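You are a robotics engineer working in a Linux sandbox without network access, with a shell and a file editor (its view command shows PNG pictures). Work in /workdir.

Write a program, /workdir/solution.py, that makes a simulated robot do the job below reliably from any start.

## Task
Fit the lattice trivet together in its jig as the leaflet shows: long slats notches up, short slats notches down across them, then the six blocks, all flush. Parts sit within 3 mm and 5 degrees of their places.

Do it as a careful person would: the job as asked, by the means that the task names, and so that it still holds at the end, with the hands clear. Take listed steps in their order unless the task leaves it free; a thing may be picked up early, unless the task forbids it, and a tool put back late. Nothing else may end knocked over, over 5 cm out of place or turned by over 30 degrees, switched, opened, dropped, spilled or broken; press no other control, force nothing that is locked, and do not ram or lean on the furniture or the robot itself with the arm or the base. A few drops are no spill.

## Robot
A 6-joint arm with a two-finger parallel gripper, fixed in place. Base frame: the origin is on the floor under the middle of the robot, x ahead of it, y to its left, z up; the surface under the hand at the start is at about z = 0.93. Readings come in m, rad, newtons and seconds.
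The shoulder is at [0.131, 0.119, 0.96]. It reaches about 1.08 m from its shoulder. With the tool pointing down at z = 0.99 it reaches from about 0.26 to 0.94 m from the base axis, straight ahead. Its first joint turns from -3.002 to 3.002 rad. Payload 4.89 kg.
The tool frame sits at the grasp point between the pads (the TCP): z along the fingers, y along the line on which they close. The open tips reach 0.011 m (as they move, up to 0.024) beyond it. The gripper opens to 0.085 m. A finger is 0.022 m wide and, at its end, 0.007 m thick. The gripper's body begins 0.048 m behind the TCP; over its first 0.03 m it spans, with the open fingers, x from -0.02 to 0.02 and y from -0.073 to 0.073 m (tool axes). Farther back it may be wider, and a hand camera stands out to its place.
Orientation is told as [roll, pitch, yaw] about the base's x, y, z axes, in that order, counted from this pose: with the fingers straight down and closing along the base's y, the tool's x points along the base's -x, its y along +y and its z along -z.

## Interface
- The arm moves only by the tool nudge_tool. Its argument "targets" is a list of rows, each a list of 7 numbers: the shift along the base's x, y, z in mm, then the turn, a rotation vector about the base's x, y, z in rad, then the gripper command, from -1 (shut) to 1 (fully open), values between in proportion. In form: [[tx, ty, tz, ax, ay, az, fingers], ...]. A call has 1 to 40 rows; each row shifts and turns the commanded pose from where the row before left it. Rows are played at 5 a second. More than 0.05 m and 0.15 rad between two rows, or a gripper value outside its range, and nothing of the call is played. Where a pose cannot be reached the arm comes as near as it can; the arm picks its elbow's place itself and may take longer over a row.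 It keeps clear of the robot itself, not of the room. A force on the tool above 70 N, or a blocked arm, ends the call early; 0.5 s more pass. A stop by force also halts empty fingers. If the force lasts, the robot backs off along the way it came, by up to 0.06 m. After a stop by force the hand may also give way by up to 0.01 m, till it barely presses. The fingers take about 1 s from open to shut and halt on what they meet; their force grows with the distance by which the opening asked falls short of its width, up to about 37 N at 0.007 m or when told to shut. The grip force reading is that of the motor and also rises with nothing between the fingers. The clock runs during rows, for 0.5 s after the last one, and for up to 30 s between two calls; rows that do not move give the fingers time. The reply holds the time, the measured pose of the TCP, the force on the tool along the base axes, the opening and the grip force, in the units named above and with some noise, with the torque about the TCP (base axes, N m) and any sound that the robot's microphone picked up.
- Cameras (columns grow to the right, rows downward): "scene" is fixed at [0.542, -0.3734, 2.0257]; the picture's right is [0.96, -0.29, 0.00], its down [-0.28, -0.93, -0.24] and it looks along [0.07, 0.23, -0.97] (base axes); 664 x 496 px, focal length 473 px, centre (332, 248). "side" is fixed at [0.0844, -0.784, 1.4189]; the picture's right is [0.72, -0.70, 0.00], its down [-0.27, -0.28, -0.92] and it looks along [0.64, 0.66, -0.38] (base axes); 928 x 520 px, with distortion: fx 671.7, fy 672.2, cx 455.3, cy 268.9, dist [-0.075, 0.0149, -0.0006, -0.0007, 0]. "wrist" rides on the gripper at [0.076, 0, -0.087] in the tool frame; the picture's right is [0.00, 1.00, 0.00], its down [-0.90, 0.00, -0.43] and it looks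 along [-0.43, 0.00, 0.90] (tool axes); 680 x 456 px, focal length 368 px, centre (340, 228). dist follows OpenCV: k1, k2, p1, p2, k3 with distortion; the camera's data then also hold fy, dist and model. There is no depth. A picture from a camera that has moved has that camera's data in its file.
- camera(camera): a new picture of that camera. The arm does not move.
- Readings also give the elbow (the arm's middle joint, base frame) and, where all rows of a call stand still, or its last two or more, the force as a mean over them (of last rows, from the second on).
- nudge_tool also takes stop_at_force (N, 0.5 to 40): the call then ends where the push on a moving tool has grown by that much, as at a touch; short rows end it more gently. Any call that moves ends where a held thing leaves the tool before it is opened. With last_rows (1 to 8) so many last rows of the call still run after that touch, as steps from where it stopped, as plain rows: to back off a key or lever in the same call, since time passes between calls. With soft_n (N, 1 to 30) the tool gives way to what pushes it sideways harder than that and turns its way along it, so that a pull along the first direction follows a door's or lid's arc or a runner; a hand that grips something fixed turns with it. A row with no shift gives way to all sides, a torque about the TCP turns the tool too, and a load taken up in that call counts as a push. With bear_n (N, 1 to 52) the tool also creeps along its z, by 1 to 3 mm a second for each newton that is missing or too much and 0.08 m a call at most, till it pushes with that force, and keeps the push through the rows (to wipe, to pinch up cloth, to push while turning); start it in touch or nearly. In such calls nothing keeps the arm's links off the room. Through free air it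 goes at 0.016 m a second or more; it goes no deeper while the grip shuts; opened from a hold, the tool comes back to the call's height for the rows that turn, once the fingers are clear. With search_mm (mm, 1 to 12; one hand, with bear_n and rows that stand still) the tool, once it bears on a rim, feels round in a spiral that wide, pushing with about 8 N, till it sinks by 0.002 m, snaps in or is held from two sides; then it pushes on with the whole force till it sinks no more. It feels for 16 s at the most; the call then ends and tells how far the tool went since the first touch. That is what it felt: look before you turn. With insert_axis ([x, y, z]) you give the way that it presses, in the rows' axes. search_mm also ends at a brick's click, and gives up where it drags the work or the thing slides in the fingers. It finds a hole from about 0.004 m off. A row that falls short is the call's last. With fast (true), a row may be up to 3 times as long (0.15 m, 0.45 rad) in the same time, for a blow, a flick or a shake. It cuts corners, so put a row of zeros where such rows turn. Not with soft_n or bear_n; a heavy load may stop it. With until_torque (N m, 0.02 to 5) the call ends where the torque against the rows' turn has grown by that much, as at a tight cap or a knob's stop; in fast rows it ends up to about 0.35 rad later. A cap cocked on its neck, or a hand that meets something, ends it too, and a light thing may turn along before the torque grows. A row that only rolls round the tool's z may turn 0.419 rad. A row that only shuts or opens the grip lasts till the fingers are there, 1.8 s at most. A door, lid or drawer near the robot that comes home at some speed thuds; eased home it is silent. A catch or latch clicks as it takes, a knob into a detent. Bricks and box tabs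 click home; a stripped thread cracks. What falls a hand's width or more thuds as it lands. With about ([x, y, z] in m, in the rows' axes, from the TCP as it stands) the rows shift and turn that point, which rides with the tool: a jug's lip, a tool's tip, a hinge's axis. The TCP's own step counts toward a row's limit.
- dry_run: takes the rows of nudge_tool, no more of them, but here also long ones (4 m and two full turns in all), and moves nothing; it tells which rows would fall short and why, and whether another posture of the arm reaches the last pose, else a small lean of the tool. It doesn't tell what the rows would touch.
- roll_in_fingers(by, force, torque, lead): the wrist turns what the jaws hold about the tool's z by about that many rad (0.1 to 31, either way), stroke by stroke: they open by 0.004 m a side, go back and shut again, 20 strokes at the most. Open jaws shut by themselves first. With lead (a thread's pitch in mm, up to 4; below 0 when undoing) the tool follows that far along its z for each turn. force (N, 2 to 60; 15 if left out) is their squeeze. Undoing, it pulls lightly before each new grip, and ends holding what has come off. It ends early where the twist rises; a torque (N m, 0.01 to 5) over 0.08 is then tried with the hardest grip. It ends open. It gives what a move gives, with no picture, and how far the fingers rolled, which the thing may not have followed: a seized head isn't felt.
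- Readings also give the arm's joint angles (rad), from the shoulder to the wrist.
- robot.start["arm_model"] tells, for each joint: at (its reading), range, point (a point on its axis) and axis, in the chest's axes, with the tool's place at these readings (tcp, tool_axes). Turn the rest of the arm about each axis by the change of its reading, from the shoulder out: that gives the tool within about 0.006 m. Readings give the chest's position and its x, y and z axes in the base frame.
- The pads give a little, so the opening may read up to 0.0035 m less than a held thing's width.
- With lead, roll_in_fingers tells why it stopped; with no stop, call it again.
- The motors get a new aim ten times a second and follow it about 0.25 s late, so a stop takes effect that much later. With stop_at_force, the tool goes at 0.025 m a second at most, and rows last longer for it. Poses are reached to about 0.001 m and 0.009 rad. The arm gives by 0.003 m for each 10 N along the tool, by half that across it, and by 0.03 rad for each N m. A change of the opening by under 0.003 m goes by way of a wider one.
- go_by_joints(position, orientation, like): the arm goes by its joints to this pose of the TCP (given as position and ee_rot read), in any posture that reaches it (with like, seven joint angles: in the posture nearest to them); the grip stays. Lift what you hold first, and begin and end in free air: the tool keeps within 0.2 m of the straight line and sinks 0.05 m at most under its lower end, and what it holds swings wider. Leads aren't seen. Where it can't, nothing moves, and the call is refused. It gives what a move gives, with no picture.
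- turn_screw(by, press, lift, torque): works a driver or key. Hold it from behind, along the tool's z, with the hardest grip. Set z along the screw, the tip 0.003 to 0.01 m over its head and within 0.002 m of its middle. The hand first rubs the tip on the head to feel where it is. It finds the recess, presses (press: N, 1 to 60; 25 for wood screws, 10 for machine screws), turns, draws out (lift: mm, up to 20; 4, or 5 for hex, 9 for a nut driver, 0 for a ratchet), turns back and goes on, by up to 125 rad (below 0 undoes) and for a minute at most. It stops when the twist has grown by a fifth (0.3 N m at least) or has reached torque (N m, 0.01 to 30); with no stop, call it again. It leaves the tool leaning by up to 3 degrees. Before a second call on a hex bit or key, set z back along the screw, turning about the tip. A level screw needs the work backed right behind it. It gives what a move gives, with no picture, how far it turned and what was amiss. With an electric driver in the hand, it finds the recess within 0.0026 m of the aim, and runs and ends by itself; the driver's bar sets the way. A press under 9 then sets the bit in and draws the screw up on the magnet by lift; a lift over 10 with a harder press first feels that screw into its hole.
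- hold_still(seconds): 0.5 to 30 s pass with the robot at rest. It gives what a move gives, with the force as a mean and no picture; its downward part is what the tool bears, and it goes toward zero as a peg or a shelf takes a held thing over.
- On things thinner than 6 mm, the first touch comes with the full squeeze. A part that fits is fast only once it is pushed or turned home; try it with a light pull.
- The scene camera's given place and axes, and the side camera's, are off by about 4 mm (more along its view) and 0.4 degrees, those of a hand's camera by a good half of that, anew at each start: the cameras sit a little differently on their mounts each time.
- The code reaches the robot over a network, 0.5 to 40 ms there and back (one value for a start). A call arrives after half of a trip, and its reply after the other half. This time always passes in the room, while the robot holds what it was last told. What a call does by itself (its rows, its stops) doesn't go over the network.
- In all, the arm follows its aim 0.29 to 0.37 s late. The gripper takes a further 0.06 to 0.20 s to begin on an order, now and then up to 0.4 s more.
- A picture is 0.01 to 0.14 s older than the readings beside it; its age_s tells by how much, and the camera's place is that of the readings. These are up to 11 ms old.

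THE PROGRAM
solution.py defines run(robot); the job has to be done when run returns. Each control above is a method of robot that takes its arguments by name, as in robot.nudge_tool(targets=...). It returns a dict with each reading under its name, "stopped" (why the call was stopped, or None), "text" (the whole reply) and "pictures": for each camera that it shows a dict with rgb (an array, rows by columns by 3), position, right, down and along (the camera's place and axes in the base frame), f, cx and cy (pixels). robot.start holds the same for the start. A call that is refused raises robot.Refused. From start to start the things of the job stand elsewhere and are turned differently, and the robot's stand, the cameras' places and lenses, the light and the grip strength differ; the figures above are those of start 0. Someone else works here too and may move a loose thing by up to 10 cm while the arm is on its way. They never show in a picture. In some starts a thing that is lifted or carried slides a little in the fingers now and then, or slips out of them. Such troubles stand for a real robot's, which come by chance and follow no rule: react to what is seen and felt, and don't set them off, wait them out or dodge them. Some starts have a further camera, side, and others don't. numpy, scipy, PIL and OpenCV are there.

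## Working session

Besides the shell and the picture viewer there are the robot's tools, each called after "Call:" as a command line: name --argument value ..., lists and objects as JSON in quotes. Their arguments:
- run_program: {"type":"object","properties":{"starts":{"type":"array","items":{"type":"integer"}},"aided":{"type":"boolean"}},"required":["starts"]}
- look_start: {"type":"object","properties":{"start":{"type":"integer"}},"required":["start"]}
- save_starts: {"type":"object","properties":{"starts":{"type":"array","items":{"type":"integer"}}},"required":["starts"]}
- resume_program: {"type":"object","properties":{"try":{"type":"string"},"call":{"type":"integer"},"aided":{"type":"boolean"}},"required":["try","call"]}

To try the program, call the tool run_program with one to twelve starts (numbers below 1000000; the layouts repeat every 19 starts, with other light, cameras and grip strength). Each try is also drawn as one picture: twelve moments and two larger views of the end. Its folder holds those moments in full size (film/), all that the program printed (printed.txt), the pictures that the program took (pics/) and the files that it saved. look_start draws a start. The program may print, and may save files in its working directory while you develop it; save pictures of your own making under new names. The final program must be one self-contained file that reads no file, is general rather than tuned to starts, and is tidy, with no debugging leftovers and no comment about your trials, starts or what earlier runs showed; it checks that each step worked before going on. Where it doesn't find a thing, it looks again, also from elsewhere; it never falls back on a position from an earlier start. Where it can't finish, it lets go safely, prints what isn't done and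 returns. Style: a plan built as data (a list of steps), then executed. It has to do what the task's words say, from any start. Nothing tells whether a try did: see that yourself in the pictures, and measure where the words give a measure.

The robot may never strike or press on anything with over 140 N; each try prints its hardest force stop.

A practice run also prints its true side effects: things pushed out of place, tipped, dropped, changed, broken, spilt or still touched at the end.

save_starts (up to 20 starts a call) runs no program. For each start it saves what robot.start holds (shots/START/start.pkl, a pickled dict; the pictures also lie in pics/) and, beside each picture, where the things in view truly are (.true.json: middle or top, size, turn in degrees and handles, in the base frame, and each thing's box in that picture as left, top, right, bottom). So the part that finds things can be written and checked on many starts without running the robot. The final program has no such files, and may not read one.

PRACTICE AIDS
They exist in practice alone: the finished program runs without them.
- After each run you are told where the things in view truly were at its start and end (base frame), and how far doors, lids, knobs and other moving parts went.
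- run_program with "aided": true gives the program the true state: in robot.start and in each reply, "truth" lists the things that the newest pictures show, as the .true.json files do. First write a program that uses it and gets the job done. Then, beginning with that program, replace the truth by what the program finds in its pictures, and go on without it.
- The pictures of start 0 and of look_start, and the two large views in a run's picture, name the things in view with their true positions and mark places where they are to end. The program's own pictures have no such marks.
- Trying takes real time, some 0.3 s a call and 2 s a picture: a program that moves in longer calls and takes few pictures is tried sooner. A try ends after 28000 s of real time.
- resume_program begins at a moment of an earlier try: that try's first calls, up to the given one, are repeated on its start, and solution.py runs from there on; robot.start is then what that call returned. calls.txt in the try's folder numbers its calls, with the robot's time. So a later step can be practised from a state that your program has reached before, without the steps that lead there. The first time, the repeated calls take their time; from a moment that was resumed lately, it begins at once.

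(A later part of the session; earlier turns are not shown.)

View /workdir/view/a.png

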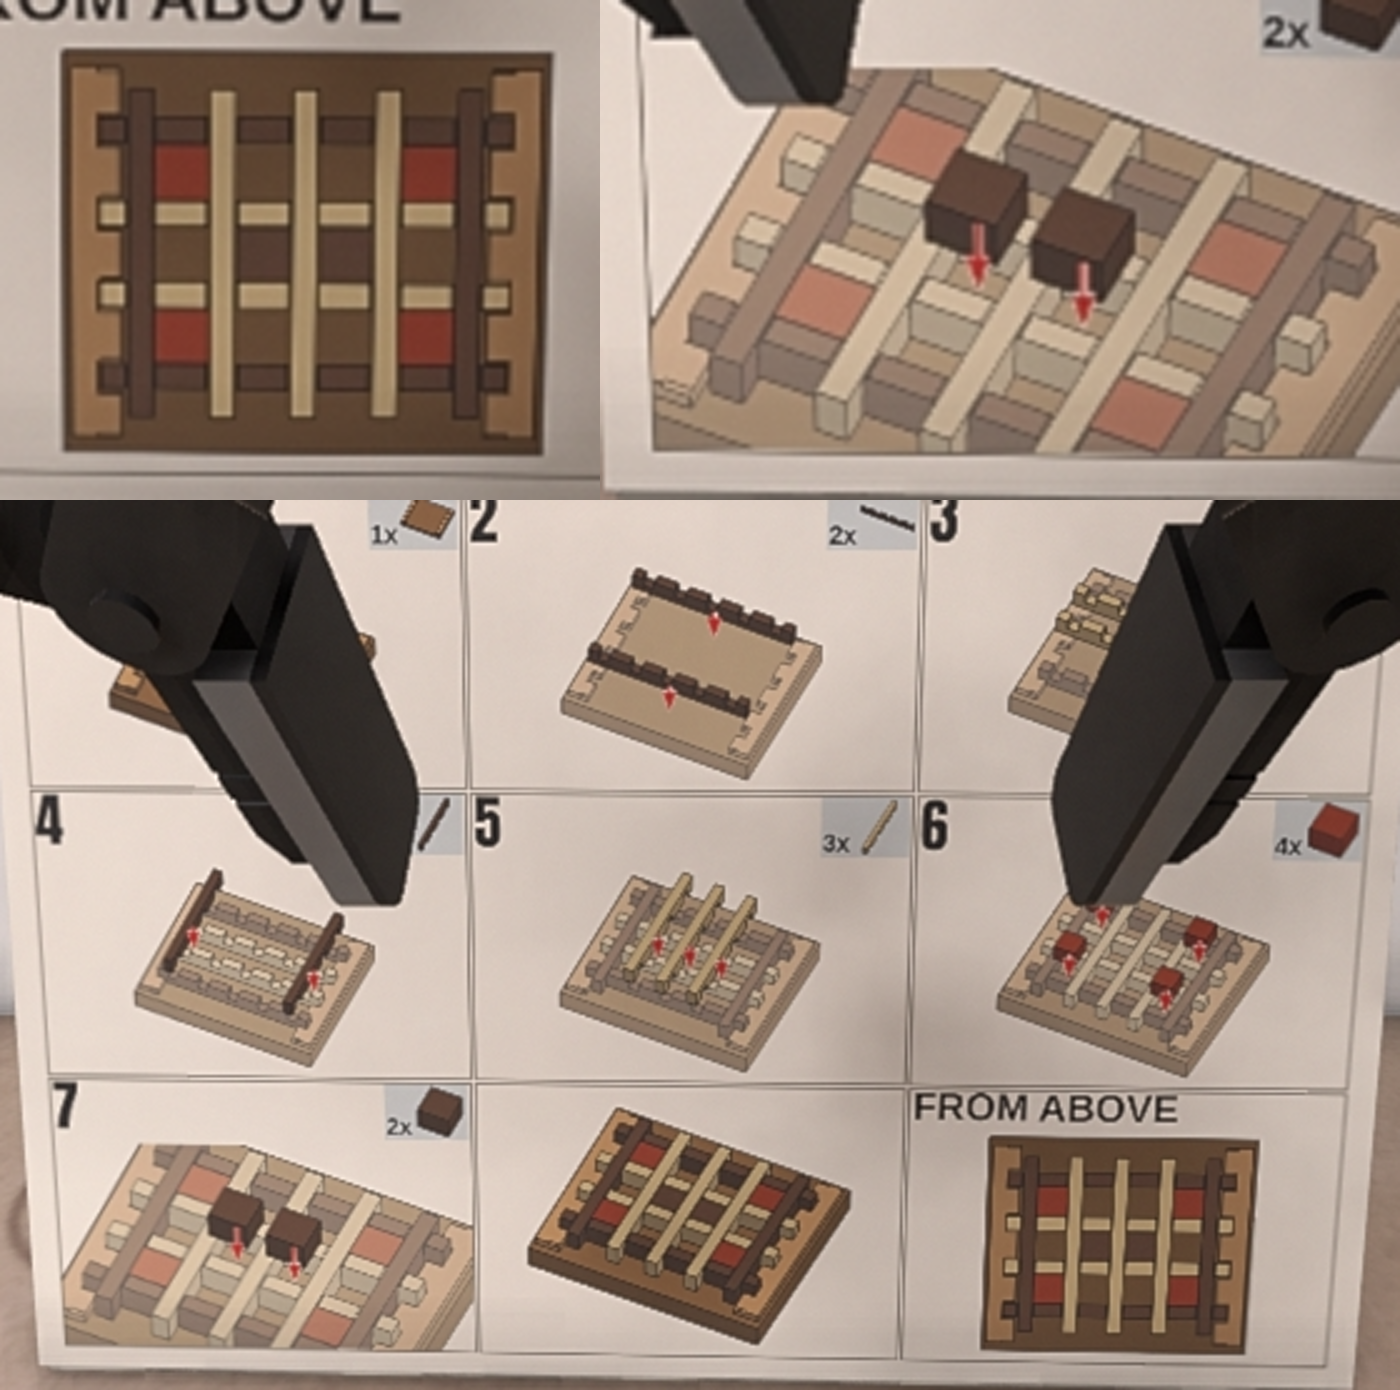

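View /workdir/view/b.png

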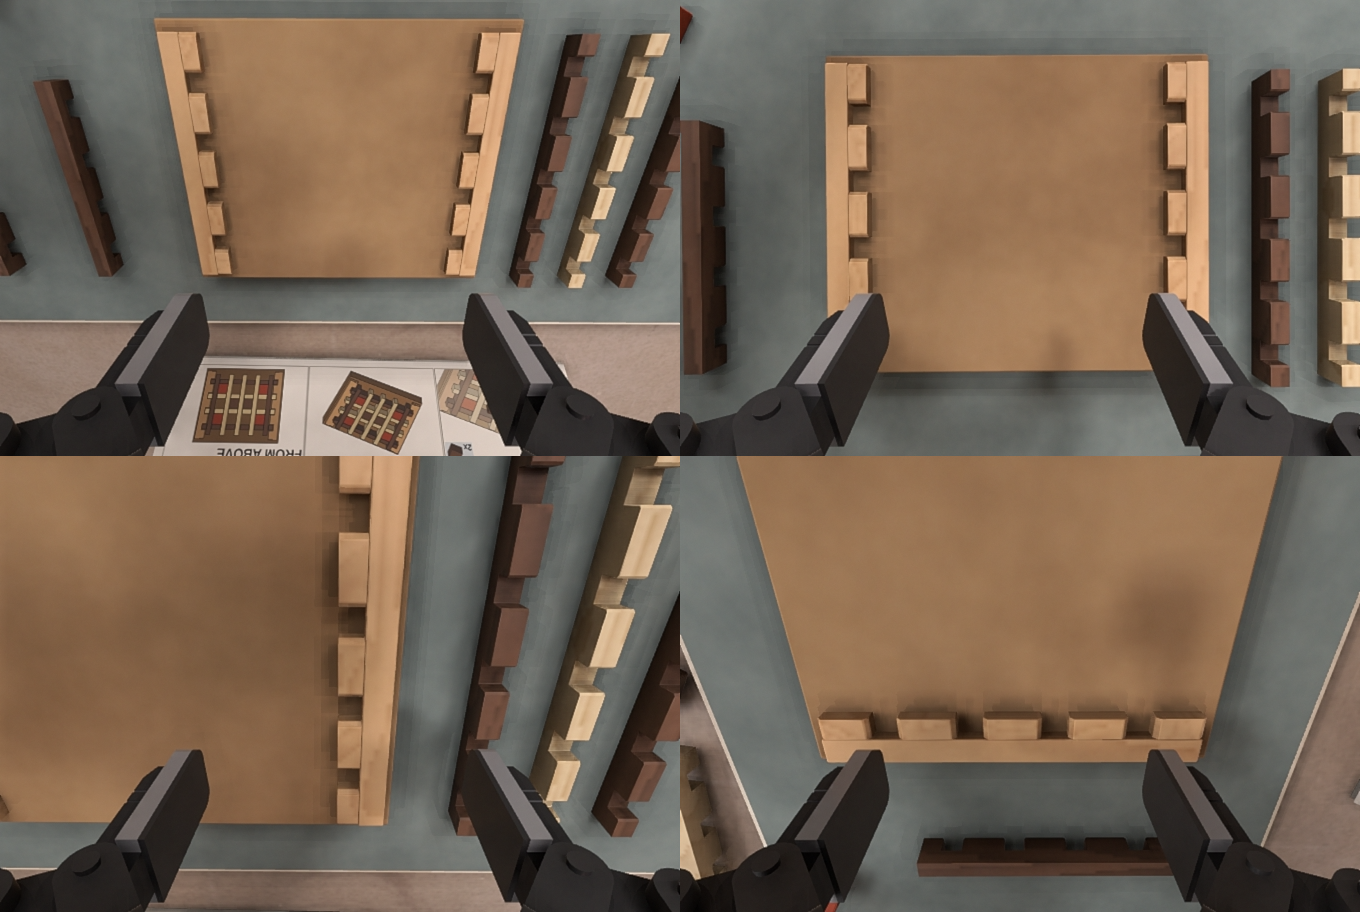

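View /workdir/view/c.png

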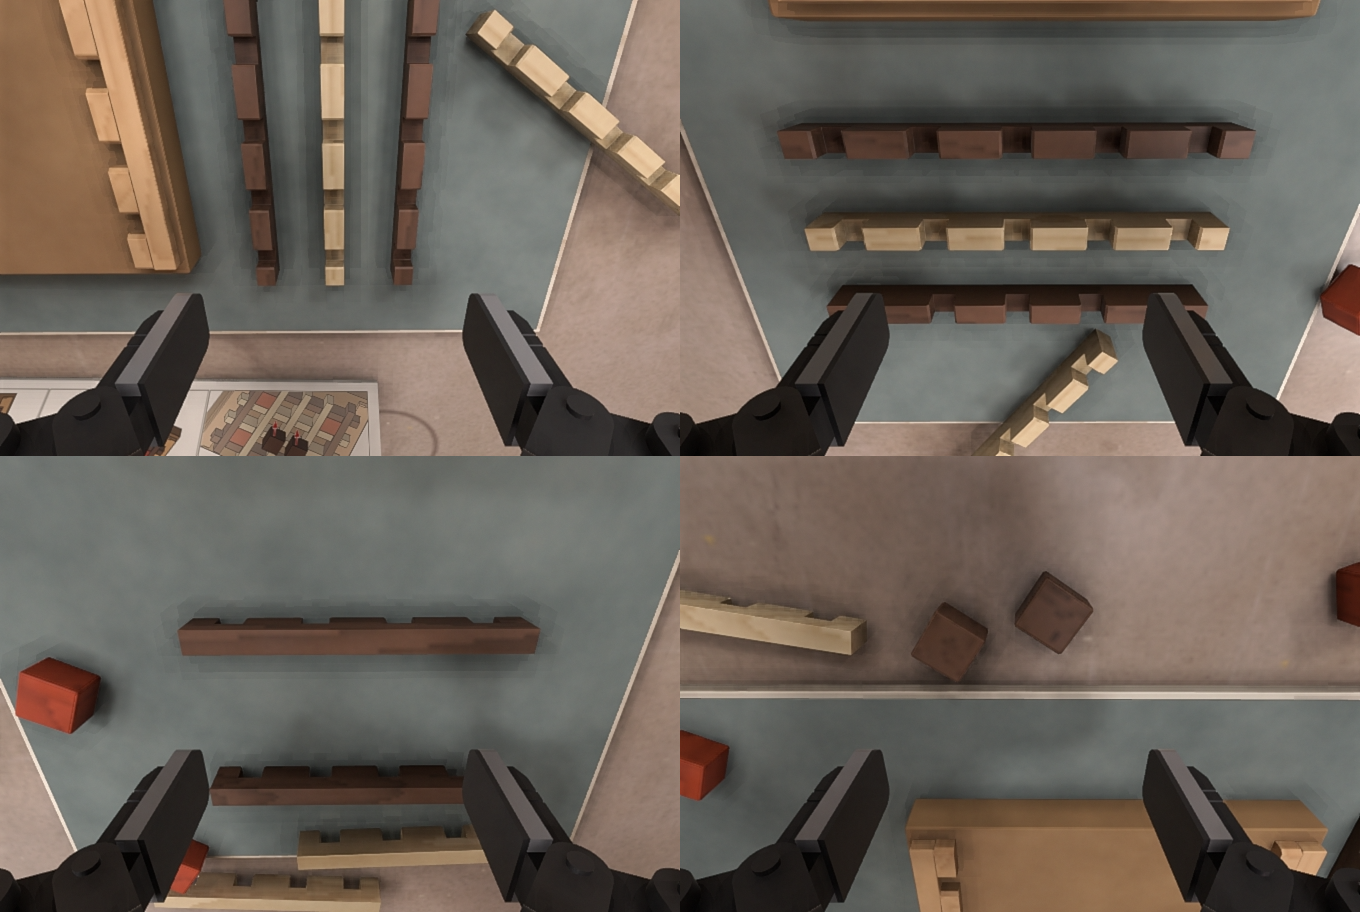

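```bash
cd /workdir; cat > solution.py <<'EOF'
import numpy as np, pickle
from scipy.spatial.transform import Rotation as Rot
def pose(r):
    return np.array(r['position']), Rot.from_euler('xyz',r['ee_rot'])
def run(robot):
    st={'r':robot.start}
    st['p'],st['q']=pose(robot.start)
    shots=[]
    def err(r,tag):
        p,q=pose(r)
        print(tag,r['clock'],np.round((p-st['p'])*1000,1),np.round((q*st['q'].inv()).as_rotvec()*1000,1),r['joint angles'],r['stopped'],r['opening'])
    def go(p,rpy,g=1,wait=2):
        p0,q0=st['p'],st['q']
        q=Rot.from_euler('xyz',rpy)
        d=np.array(p)-p0; w=(q*q0.inv()).as_rotvec()
        n=int(max(np.linalg.norm(d)/0.045,np.linalg.norm(w)/0.14))+1
        rows=[list(d*1000/n)+list(w/n)+[g] for i in range(n)]+[[0]*6+[g]]*wait
        r=robot.nudge_tool(targets=[[float(x) for x in row] for row in rows]); st['r']=r
        st['p'],st['q']=np.array(p,float),q
        err(r,'go')
        return r
    def hold():
        for i in range(2): err(robot.hold_still(seconds=1.0),'  hold')
    def cam():
        r=robot.camera(camera='wrist'); shots.append((st['r'],r))
    go([0.73,-0.07,1.15],[0,0,0]); hold(); 
    go([0.75,0.0,1.05],[0,0,0]); hold(); 
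    for i in range(1,6): go([0.75+0.0003*i,0.0,1.05],[0,0,0],wait=0)
    for i in range(1,6): go([0.7515,0.0003*i,1.05],[0,0,0],wait=0)
    for i in range(1,6): go([0.7515,0.0015,1.05],[0,0,0.002*i],wait=0)
    for i in range(1,6): go([0.7515-0.0003*i,0.0015,1.05],[0,0,0.01-0.002*i],wait=0)
    hold()
    go([0.73,0.055,1.0],[0,0,np.pi/2]); hold(); cam()
    go([0.73,0.015,1.0],[0,0,0]); hold(); cam()
    go([0.73,0.015,1.1],[0,0,0]);
    go([0.74,0.185,1.1],[0,0,np.pi/2]);
    go([0.74,0.185,0.99],[0,0,np.pi/2]); hold(); cam()
    go([0.74,0.185,1.1],[0,0,np.pi/2]);
    go([0.6,-0.306,1.1],[0,0,0]);
    go([0.62,-0.306,0.985],[0,0,-0.43]); hold(); cam()
    go([0.62,-0.306,1.03],[0,0,0]);
    go([0.6,-0.306,0.99],[0,-0.5,0]); hold(); cam()
    go([0.62,-0.306,1.1],[0,0,0]);
    go([0.75,-0.275,0.995],[0,0,-np.pi/2]); hold(); cam()
    go([0.75,-0.275,1.1],[0,0,0]);
    for g in (0.5,0,-0.3,-0.5,-0.7,-1):
        go([0.75,-0.275,1.1],[0,0,0],g=g,wait=4); cam()
    go([0.75,-0.275,1.1],[0,0,0],g=1,wait=4)
    print(robot.dry_run(targets=[[150,275,-120,0,0,0,1]]+[[10,0,0,0,0,0,1]]*8))
    print(st['r'].keys(), shots[-1][1].keys())
EOF
```

```text
(no output)
```

Call:
run_program --starts '[4]'

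```text
start 4: the program ran to its end; ended at 98 s after 73 calls; force stops 0; side effects: none; picture: runs/004_start4/film.png
truly, at the start (base frame, m): trivet jig middle [0.73, -0.07, 0.957], turned -90.0 degrees; long walnut slat middle [0.74, 0.095, 0.951], turned 0.0 degrees; long maple slat middle [0.74, 0.14, 0.951], turned 0.0 degrees; long maple slat middle [0.744, 0.297, 0.951], turned -124.0 degrees; long walnut slat middle [0.74, 0.185, 0.951], turned 0.0 degrees; short walnut slat middle [0.75, -0.275, 0.951], turned 0.0 degrees; short maple slat middle [0.516, -0.282, 0.94], turned 80.0 degrees; short maple slat middle [0.69, -0.475, 0.94], turned 177.0 degrees; short maple slat middle [0.795, -0.415, 0.951], turned -178.0 degrees; short walnut slat middle [0.75, -0.365, 0.951], turned 0.0 degrees; padauk inlay block middle [0.506, 0.045, 0.94], turned 112.0 degrees; padauk inlay block middle [0.549, 0.186, 0.947], turned 125.0 degrees; padauk inlay block middle [0.636, -0.429, 0.951], turned 147.0 degrees; padauk inlay block middle [0.6, -0.306, 0.951], turned 155.0 degrees; walnut inlay block middle [0.517, -0.108, 0.94], turned 57.0 degrees; walnut inlay block middle [0.532, -0.158, 0.94], turned -34.0 degrees
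truly, at the end (base frame, m): trivet jig middle [0.73, -0.07, 0.957], turned -90.0 degrees; long walnut slat middle [0.74, 0.095, 0.951], turned 0.0 degrees; long maple slat middle [0.74, 0.14, 0.951], turned 0.0 degrees; long maple slat middle [0.744, 0.297, 0.951], turned -124.0 degrees; long walnut slat middle [0.74, 0.185, 0.951], turned 0.0 degrees; short walnut slat middle [0.75, -0.275, 0.951], turned 0.0 degrees; short maple slat middle [0.516, -0.282, 0.94], turned 80.0 degrees; short maple slat middle [0.69, -0.475, 0.94], turned 177.0 degrees; short maple slat middle [0.795, -0.415, 0.951], turned -178.0 degrees; short walnut slat middle [0.75, -0.365, 0.951], turned 0.0 degrees; padauk inlay block middle [0.506, 0.045, 0.94], turned 112.0 degrees; padauk inlay block middle [0.549, 0.186, 0.947], turned 125.0 degrees; padauk inlay block middle [0.636, -0.429, 0.951], turned 147.0 degrees; padauk inlay block middle [0.6, -0.306, 0.951], turned 155.0 degrees; walnut inlay block middle [0.517, -0.108, 0.94], turned 57.0 degrees; walnut inlay block middle [0.532, -0.158, 0.94], turned -34.0 degrees
14, 0.37, 0.0, 1.532, 1.906, 1.571, -0.283] None 0.085
go 65.8 [-0.8 -0.2  0.5] [-0. -2. -5.] [-0.714, 0.337, 0.0, 1.461, 1.801, 1.569, -0.709] None 0.085
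go 67.7 [-1.3  2.   0.5] [-1.8 -1.  -1. ] [-0.883, 0.18, 0.0, 1.95, 2.464, 1.192, -0.819] None 0.085
  hold 69.2 [-1.2  1.9  0.6] [-1.8  1.  -1. ] [-0.883, 0.18, 0.0, 1.95, 2.463, 1.192, -0.819] None 0.085
  hold 70.7 [-1.2  1.9  0.6] [-1.8  1.  -1. ] [-0.883, 0.18, 0.0, 1.95, 2.463, 1.192, -0.819] None 0.085
go 72.6 [-2.3  2.3 -2. ] [ 2.  2. -4.] [-0.71, 0.311, 0.0, 1.323, 1.632, 1.571, -0.709] None 0.085
go 76.1 [-1.4  2.  -0.5] [-0.   4.   1.8] [-0.559, 0.611, 0.0, 1.143, 1.751, 1.573, 1.011] None 0.085
  hold 77.6 [-1.4  2.  -0.5] [-0.   4.   1.8] [-0.559, 0.611, 0.0, 1.143, 1.751, 1.573, 1.011] None 0.085
  hold 79.1 [-1.4  2.  -0.6] [-0.   4.   1.8] [-0.559, 0.611, 0.0, 1.143, 1.751, 1.573, 1.011] None 0.085
go 82.7 [-1.3  2.  -1.2] [ 2. -3. -2.] [-0.56, 0.592, 0.0, 0.909, 1.503, 1.567, -0.559] None 0.085
go 84.7 [-1.3  2.  -1.2] [ 2. -3. -2.] [-0.56, 0.592, 0.0, 0.909, 1.503, 1.567, -0.559] None 0.0646
go 86.8 [-1.3  2.  -1.2] [ 2. -3. -2.] [-0.56, 0.592, 0.0, 0.909, 1.503, 1.567, -0.559] None 0.0427
go 88.9 [-1.3  2.1 -1.3] [ 2. -3. -2.] [-0.56, 0.592, 0.0, 0.909, 1.503, 1.567, -0.559] None 0.0305
go 91.0 [-1.3  2.1 -1.2] [ 2. -3. -2.] [-0.56, 0.592, 0.0, 0.909, 1.503, 1.567, -0.559] None 0.0212
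go 92.9 [-1.3  2.1 -1.3] [ 2. -3. -2.] [-0.56, 0.592, 0.0, 0.909, 1.503, 1.567, -0.559] None 0.0124
go 95.0 [-1.3  2.1 -1.2] [ 2. -3. -2.] [-0.56, 0.592, 0.0, 0.909, 1.503, 1.567, -0.559] None 0.0
go 97.9 [-1.3  2.1 -1.3] [ 2. -3. -2.] [-0.56, 0.592, 0.0, 0.909, 1.503, 1.567, -0.559] None 0.0853
{'stopped': None, 'text': 'would fall short: row 7, 8, 9 (row 7: joint 3 at its end (1 is at the shoulder); short by 0.013 m and 0.0 rad; no clear posture reaches the last pose from here; it does with the tool turned by [0.367, -0.367, 0.0] rad about the base axes)', 'would fall short': 'row 7, 8, 9 (row 7: joint 3 at its end (1 is at the shoulder); short by 0.013 m and 0.0 rad; no clear posture reaches the last pose from here; it does with the tool turned by [0.367, -0.367, 0.0] rad about the base axes)', 'pictures': {}}
dict_keys(['stopped', 'text', 'clock', 'position', 'ee_rot', 'contact_force', 'mean force', 'ft_torque', 'opening', 'grip_force', 'joint angles', 'elbow', "joints allow a turn about the tool's z of", 'chest position', 'chest axes', 'pictures']) dict_keys(['stopped', 'text', 'taken', 'pictures'])
```

```bash
cd /workdir; head -48 runs/004_start4/printed.txt | cut -c1-130; python3 -c "
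import cv2,numpy as np,glob
fs=sorted(glob.glob('runs/004_start4/pics/*wrist.png'))[1:]
print([f[-13:-10] for f in fs])
ims=[cv2.imread(f) for f in fs]
cv2.imwrite('view/a.png',np.vstack([np.hstack(ims[0:2]),np.hstack(ims[2:4]),np.hstack(ims[4:6])]))
cv2.imwrite('view/b.png',np.vstack([np.hstack([i[230:] for i in ims[k:k+2]]) for k in (6,8,10)]))
"
```

```text
go 2.5 [-4.6 -2.9  0.6] [0. 0. 0.] [-0.311, 0.401, 0.0, 1.063, 1.464, 1.571, -0.311] None 0.085
  hold 4.0 [-4.7 -2.8  0.7] [0. 0. 0.] [-0.311, 0.401, 0.0, 1.065, 1.466, 1.571, -0.311] None 0.085
  hold 5.5 [-4.7 -2.8  0.6] [0. 0. 0.] [-0.311, 0.401, 0.0, 1.065, 1.466, 1.571, -0.311] None 0.085
go 7.2 [-1.5  1.3  2.2] [0. 0. 0.] [-0.194, 0.454, 0.0, 1.239, 1.693, 1.571, -0.194] None 0.085
  hold 8.7 [-1.4  1.1  2.3] [0. 0. 0.] [-0.194, 0.454, 0.0, 1.239, 1.693, 1.571, -0.194] None 0.085
  hold 10.2 [-1.4  1.1  2.3] [0. 0. 0.] [-0.194, 0.454, 0.0, 1.239, 1.693, 1.571, -0.194] None 0.085
go 11.1 [-0.4  0.9  1.5] [0. 0. 0.] [-0.194, 0.457, 0.0, 1.236, 1.693, 1.571, -0.194] None 0.085
go 12.0 [-1.4 -0.3  0.7] [0. 0. 0.] [-0.195, 0.456, 0.0, 1.239, 1.696, 1.571, -0.195] None 0.085
go 12.9 [-0.8  0.7  0.9] [0. 0. 0.] [-0.194, 0.457, 0.0, 1.236, 1.695, 1.571, -0.195] None 0.085
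go 13.8 [-1.2  0.5  1. ] [0. 0. 0.] [-0.195, 0.457, 0.0, 1.237, 1.695, 1.571, -0.195] None 0.085
go 14.7 [-0.3 -0.   0.9] [0. 0. 0.] [-0.195, 0.461, 0.0, 1.23, 1.693, 1.571, -0.195] None 0.085
go 15.6 [-1.1 -0.7 -0.2] [0. 0. 0.] [-0.195, 0.459, 0.0, 1.237, 1.696, 1.571, -0.195] None 0.085
go 16.4 [-1.7 -0.2 -0.1] [0. 0. 0.] [-0.195, 0.457, 0.0, 1.239, 1.696, 1.571, -0.195] None 0.085
go 17.3 [-2.2  0.3 -0.1] [0. 0. 0.] [-0.194, 0.457, 0.0, 1.241, 1.696, 1.571, -0.194] None 0.085
go 18.2 [-1.3  0.5  0.2] [0. 0. 0.] [-0.192, 0.459, 0.0, 1.237, 1.696, 1.571, -0.192] None 0.085
go 19.1 [-0.3  0.8 -0.1] [0. 0. 0.] [-0.192, 0.461, 0.0, 1.234, 1.695, 1.571, -0.192] None 0.085
go 20.0 [-0.3  0.7 -0.1] [ 0.  0. -2.] [-0.192, 0.461, 0.0, 1.234, 1.695, 1.571, -0.192] None 0.085
go 20.9 [-1.1  0.4  0.1] [ 0.  0. -4.] [-0.192, 0.459, 0.0, 1.237, 1.696, 1.571, -0.192] None 0.085
go 21.8 [-0.5  0.8 -1. ] [0. 0. 3.] [-0.192, 0.461, 0.0, 1.236, 1.698, 1.571, -0.201] None 0.085
go 22.6 [-0.5  0.8 -1. ] [0. 0. 1.] [-0.192, 0.461, 0.0, 1.236, 1.698, 1.571, -0.201] None 0.085
go 23.5 [-0.5  0.8 -1. ] [ 0.  0. -1.] [-0.192, 0.461, 0.0, 1.236, 1.698, 1.571, -0.201] None 0.085
go 24.4 [-0.2  0.8 -1. ] [0. 0. 1.] [-0.192, 0.461, 0.0, 1.236, 1.698, 1.571, -0.201] None 0.085
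go 25.3 [-0.6  0.5  0.1] [0. 0. 3.] [-0.192, 0.459, 0.0, 1.237, 1.696, 1.571, -0.201] None 0.085
go 26.2 [-0.2  0.5  0.1] [0. 0. 5.] [-0.192, 0.459, 0.0, 1.237, 1.696, 1.571, -0.201] None 0.085
go 27.1 [-0.8 -0.1  0.2] [ 0.  0. -2.] [-0.194, 0.457, 0.0, 1.241, 1.696, 1.571, -0.194] None 0.085
go 28.0 [-0.5  0.1  0.1] [0. 0. 0.] [-0.194, 0.457, 0.0, 1.241, 1.696, 1.571, -0.194] None 0.085
  hold 29.5 [-0.5  0.1  0.1] [0. 0. 0.] [-0.194, 0.457, 0.0, 1.241, 1.696, 1.571, -0.194] None 0.085
  hold 31.0 [-0.5  0.1  0.1] [0. 0. 0.] [-0.194, 0.457, 0.0, 1.241, 1.696, 1.571, -0.194] None 0.085
go 34.5 [-1.1  0.4 -2.1] [ 2.  -3.  -1.8] [-0.119, 0.436, 0.0, 1.408, 1.847, 1.569, -1.689] None 0.085
  hold 36.0 [-1.1  0.3 -2.1] [ 2.  -3.  -1.8] [-0.119, 0.436, 0.0, 1.408, 1.847, 1.569, -1.688] None 0.085
  hold 37.5 [-1.1  0.3 -2.1] [ 2.  -3.  -1.8] [-0.119, 0.436, 0.0, 1.408, 1.847, 1.569, -1.688] None 0.085
go 41.0 [-0.8  1.3  1.1] [ 2. -4.  0.] [-0.178, 0.429, 0.0, 1.408, 1.841, 1.569, -0.178] None 0.085
  hold 42.5 [-0.8  1.3  1.2] [ 2. -4.  0.] [-0.178, 0.429, 0.0, 1.408, 1.841, 1.569, -0.178] None 0.085
  hold 44.0 [-0.8  1.3  1.2] [ 2. -4.  0.] [-0.178, 0.429, 0.0, 1.408, 1.841, 1.569, -0.178] None 0.085
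go 45.7 [-1.6 -0.1  1.8] [ 2. -4.  0.] [-0.18, 0.391, 0.0, 1.203, 1.597, 1.569, -0.18] None 0.085
go 49.2 [-2.   1.1 -0.4] [-2.   1.   0.2] [0.077, 0.487, 0.0, 1.07, 1.555, 1.573, -1.494] None 0.085
go 50.9 [-1.1  0.5 -0.5] [-2.   1.   0.2] [0.075, 0.522, 0.0, 1.299, 1.819, 1.573, -1.496] None 0.085
  hold 52.4 [-1.   0.5 -0.4] [-2.   1.   0.2] [0.075, 0.522, 0.0, 1.299, 1.819, 1.573, -1.496] None 0.085
  hold 53.9 [-1.   0.5 -0.4] [-2.   1.   0.2] [0.075, 0.522, 0.0, 1.299, 1.819, 1.573, -1.496] None 0.085
go 55.6 [-0.4  0.8  1.5] [-2.   1.   0.2] [0.077, 0.49, 0.0, 1.058, 1.546, 1.573, -1.496] None 0.085
go 59.0 [-1.9 -2.1  1.9] [ 0.  4. -2.] [-0.737, 0.274, 0.0, 1.361, 1.632, 1.574, -0.735] None 0.085
go 60.9 [ 0.2 -2.1  1.5] [-2.7 -1.  -1. ] [-0.714, 0.37, 0.0, 1.532, 1.906, 1.571, -0.283] None 0.085
  hold 62.4 [ 0.2 -2.1  1.6] [-2.7 -1.  -1. ] [-0.714, 0.37, 0.0, 1.532, 1.906, 1.571, -0.283] None 0.085
  hold 63.9 [ 0.2 -2.1  1.6] [-2.7 -1.  -1. ] [-0.714, 0.37, 0.0, 1.532, 1.906, 1.571, -0.283] None 0.085
go 65.8 [-0.8 -0.2  0.5] [-0. -2. -5.] [-0.714, 0.337, 0.0, 1.461, 1.801, 1.569, -0.709] None 0.085
go 67.7 [-1.3  2.   0.5] [-1.8 -1.  -1. ] [-0.883, 0.18, 0.0, 1.95, 2.464, 1.192, -0.819] None 0.085
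  hold 69.2 [-1.2  1.9  0.6] [-1.8  1.  -1. ] [-0.883, 0.18, 0.0, 1.95, 2.463, 1.192, -0.819] None 0.085
  hold 70.7 [-1.2  1.9  0.6] [-1.8  1.  -1. ] [-0.883, 0.18, 0.0, 1.95, 2.463, 1.192, -0.819] None 0.085
['038', '043', '050', '058', '064', '070', '074', '076', '079', '081', '083', '086']
```

View /workdir/view/a.png

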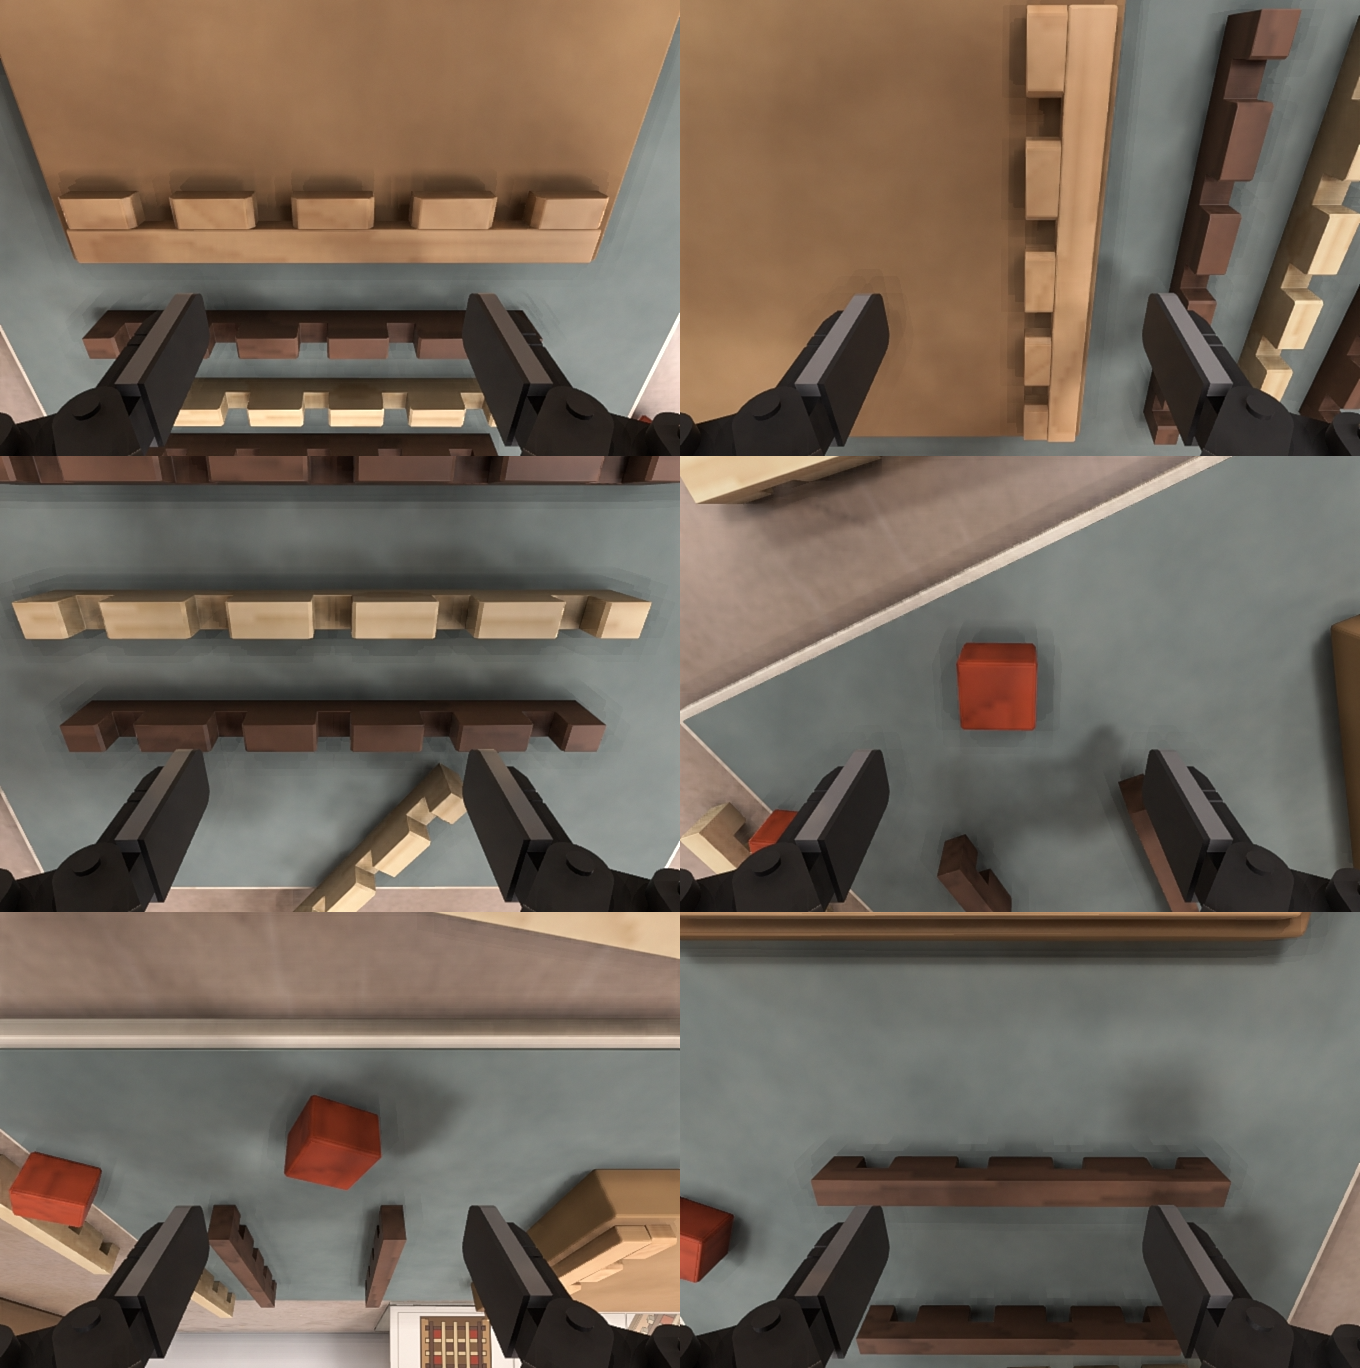

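View /workdir/view/b.png

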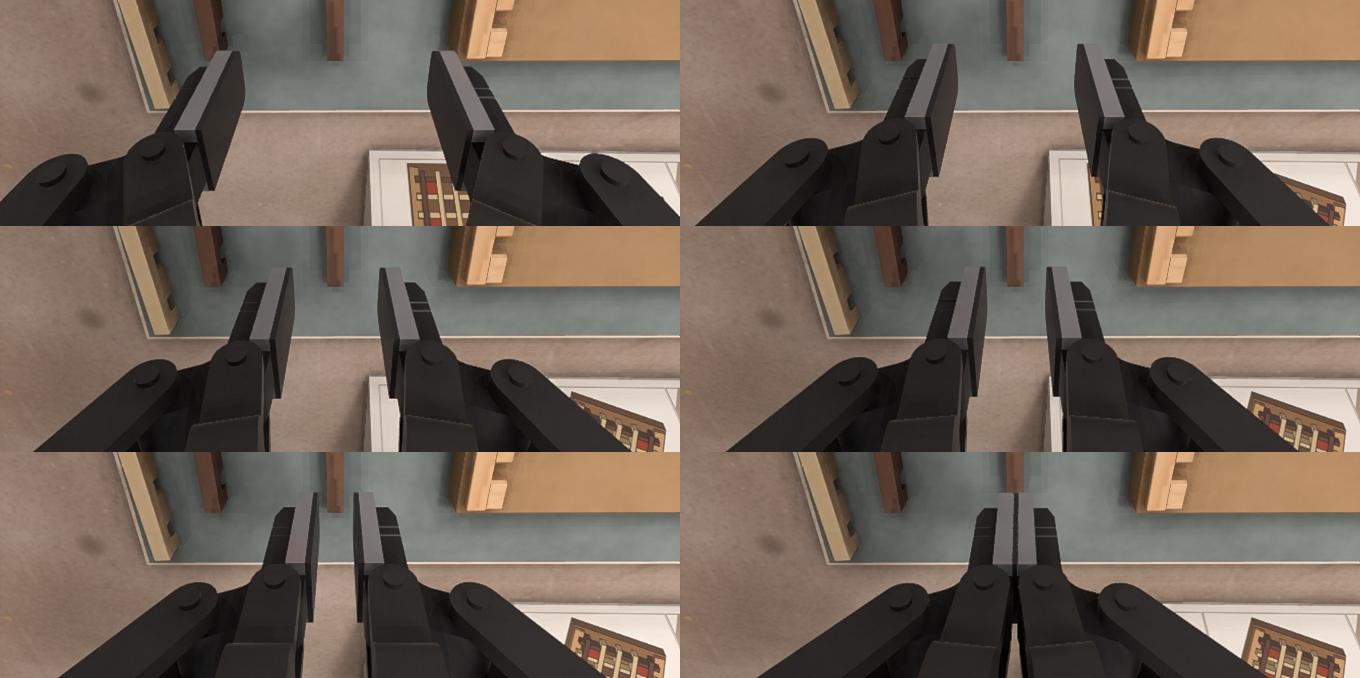

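```bash
cd /workdir; python3 -c "
import cv2,numpy as np
P='runs/004_start4/pics/'
def z(f,x,y,w=175,h=80,k=4,gain=1.3):
    im=cv2.imread(P+f+'_wrist.png')[y:y+h,x:x+w]
    return np.clip(cv2.resize(im,None,fx=k,fy=k,interpolation=cv2.INTER_CUBIC)*gain,0,255).astype(np.uint8)
rows=[[z('038',50,180),z('038',245,180)],[z('050',5,115),z('050',260,115)],[z('070',125,230,gain=2),z('070',300,230,gain=2)],[z('058',230,180,h=100,gain=1.6),z('064',245,178,h=100,gain=1.6)]]
cv2.imwrite('view/a.png',np.vstack([np.hstack(r) for r in rows]))
"
cat > solution.py <<'EOF'
import numpy as np, pickle
from scipy.spatial.transform import Rotation as Rot
def pose(r):
    return np.array(r['position']), Rot.from_euler('xyz',r['ee_rot'])
def run(robot):
    st={'r':robot.start}
    st['p'],st['q']=pose(robot.start)
    log=[]
    def go(p,rpy,tag,g=1,wait=0,n=None,**kw):
        p0,q0=st['p'],st['q']
        q=Rot.from_euler('xyz',rpy)
        d=np.array(p)-p0; w=(q*q0.inv()).as_rotvec()
        n=n or int(max(np.linalg.norm(d)/0.045,np.linalg.norm(w)/0.14))+1
        rows=[list(d*1000/n)+list(w/n)+[g] for i in range(n)]+[[0]*6+[g]]*wait
        r=robot.nudge_tool(targets=[[float(x) for x in row] for row in rows],**kw); st['r']=r
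        st['p'],st['q']=np.array(p,float),q
        log.append((tag,list(p),list(rpy),{k:v for k,v in r.items() if k not in('text','pictures')}))
    c=np.array([0.75,0,1.05])
    go(c,[0,0,0],'in',wait=2)
    for i in range(8):
        go(c+[0,0,0.02],[0,0,0],'up'); go(c,[0,0,0],'down')
    for i in range(8):
        go(c+[0,0,0.003],[0,0,0],'up3'); go(c,[0,0,0],'down3')
    for i in range(25): go(c+[0,0.0002*i,0],[0,0,0],'y')
    for i in range(25): go(c+[0.0002*i,0.0048,0],[0,0,0],'x')
    for i in range(15): go(c+[0.0048,0.0048,-0.001*i],[0,0,0],'z')
    for i in range(12): go(c,[0,0,0.0015*i],'yaw')
    for i in range(12): go(c,[0.0015*i,0,0],'roll')
    for i in range(6):
        go(c+[0,0,0.02],[0,0,0],'upF',stop_at_force=5); go(c,[0,0,0],'downF',stop_at_force=5)
    for i in range(6):
        go(c+[0,0,0.02],[0,0,0],'upS',n=10); go(c,[0,0,0],'downS',n=10)
    pickle.dump(log,open('log.pkl','wb'))
EOF
```

```text
(no output)
```

View /workdir/view/a.png

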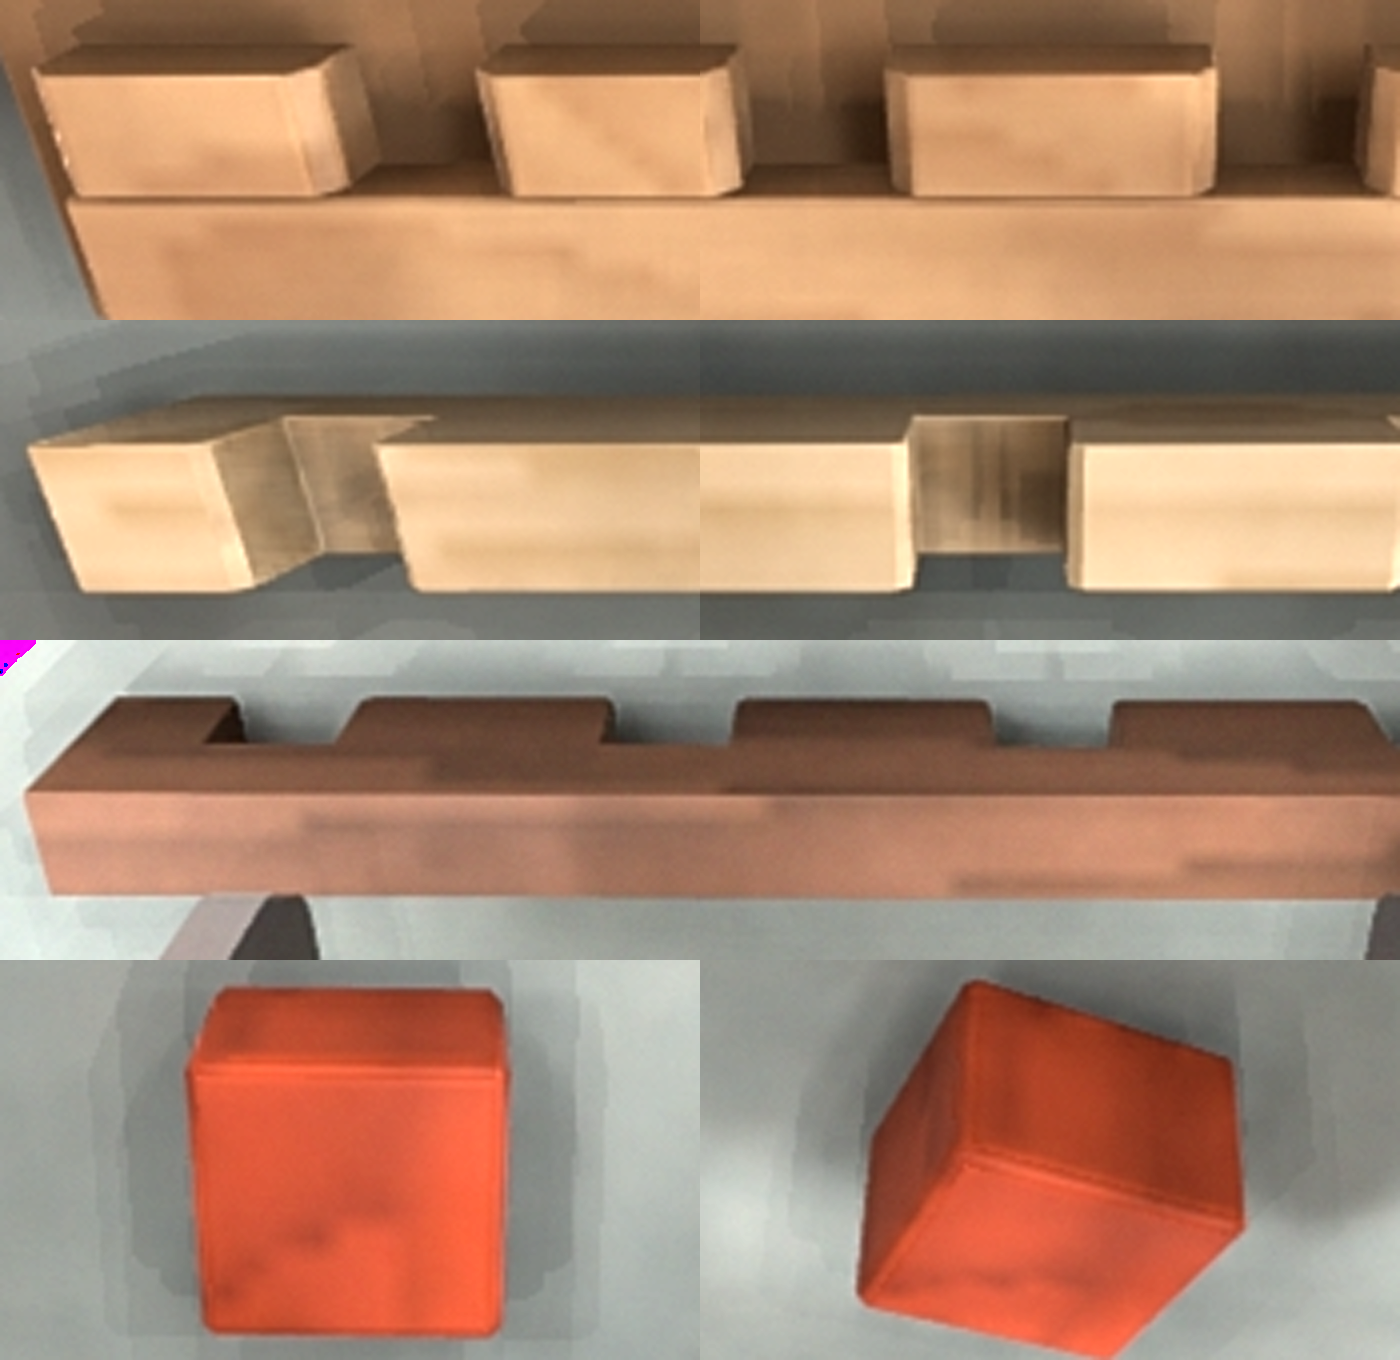

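Call:
run_program --starts '[7]' --aided true

```text
start 7: the program ran to its end; ended at 167 s after 146 calls; force stops 0; side effects: none; picture: runs/005_start7/film.png
truly, at the start (base frame, m): trivet jig middle [0.78, 0.03, 0.957], turned -90.0 degrees; long walnut slat middle [0.79, 0.195, 0.951], turned 0.0 degrees; long maple slat middle [0.859, 0.243, 0.951], turned 2.0 degrees; long maple slat middle [0.645, 0.368, 0.951], turned 0.0 degrees; long walnut slat middle [0.79, 0.285, 0.951], turned 0.0 degrees; short walnut slat middle [0.8, -0.175, 0.951], turned 0.0 degrees; short maple slat middle [0.8, -0.13, 0.951], turned 0.0 degrees; short maple slat middle [0.574, -0.047, 0.94], turned -71.0 degrees; short maple slat middle [0.874, -0.313, 0.951], turned -177.0 degrees; short walnut slat middle [0.724, -0.344, 0.951], turned 80.0 degrees; padauk inlay block middle [0.636, 0.275, 0.951], turned -11.0 degrees; padauk inlay block middle [0.651, 0.09, 0.951], turned 88.0 degrees; padauk inlay block middle [0.822, -0.222, 0.951], turned -6.0 degrees; padauk inlay block middle [0.597, -0.259, 0.946], turned 139.0 degrees; walnut inlay block middle [0.579, 0.11, 0.94], turned 72.0 degrees; walnut inlay block middle [0.57, -0.203, 0.94], turned 101.0 degrees
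truly, at the end (base frame, m): trivet jig middle [0.78, 0.03, 0.957], turned -90.0 degrees; long walnut slat middle [0.79, 0.195, 0.951], turned 0.0 degrees; long maple slat middle [0.859, 0.243, 0.951], turned 2.0 degrees; long maple slat middle [0.645, 0.368, 0.951], turned 0.0 degrees; long walnut slat middle [0.79, 0.285, 0.951], turned 0.0 degrees; short walnut slat middle [0.8, -0.175, 0.951], turned 0.0 degrees; short maple slat middle [0.8, -0.13, 0.951], turned 0.0 degrees; short maple slat middle [0.574, -0.047, 0.94], turned -71.0 degrees; short maple slat middle [0.874, -0.313, 0.951], turned -177.0 degrees; short walnut slat middle [0.724, -0.344, 0.951], turned 80.0 degrees; padauk inlay block middle [0.636, 0.275, 0.951], turned -11.0 degrees; padauk inlay block middle [0.651, 0.09, 0.951], turned 88.0 degrees; padauk inlay block middle [0.822, -0.222, 0.951], turned -6.0 degrees; padauk inlay block middle [0.597, -0.259, 0.946], turned 139.0 degrees; walnut inlay block middle [0.579, 0.11, 0.94], turned 72.0 degrees; walnut inlay block middle [0.57, -0.203, 0.94], turned 101.0 degrees
```

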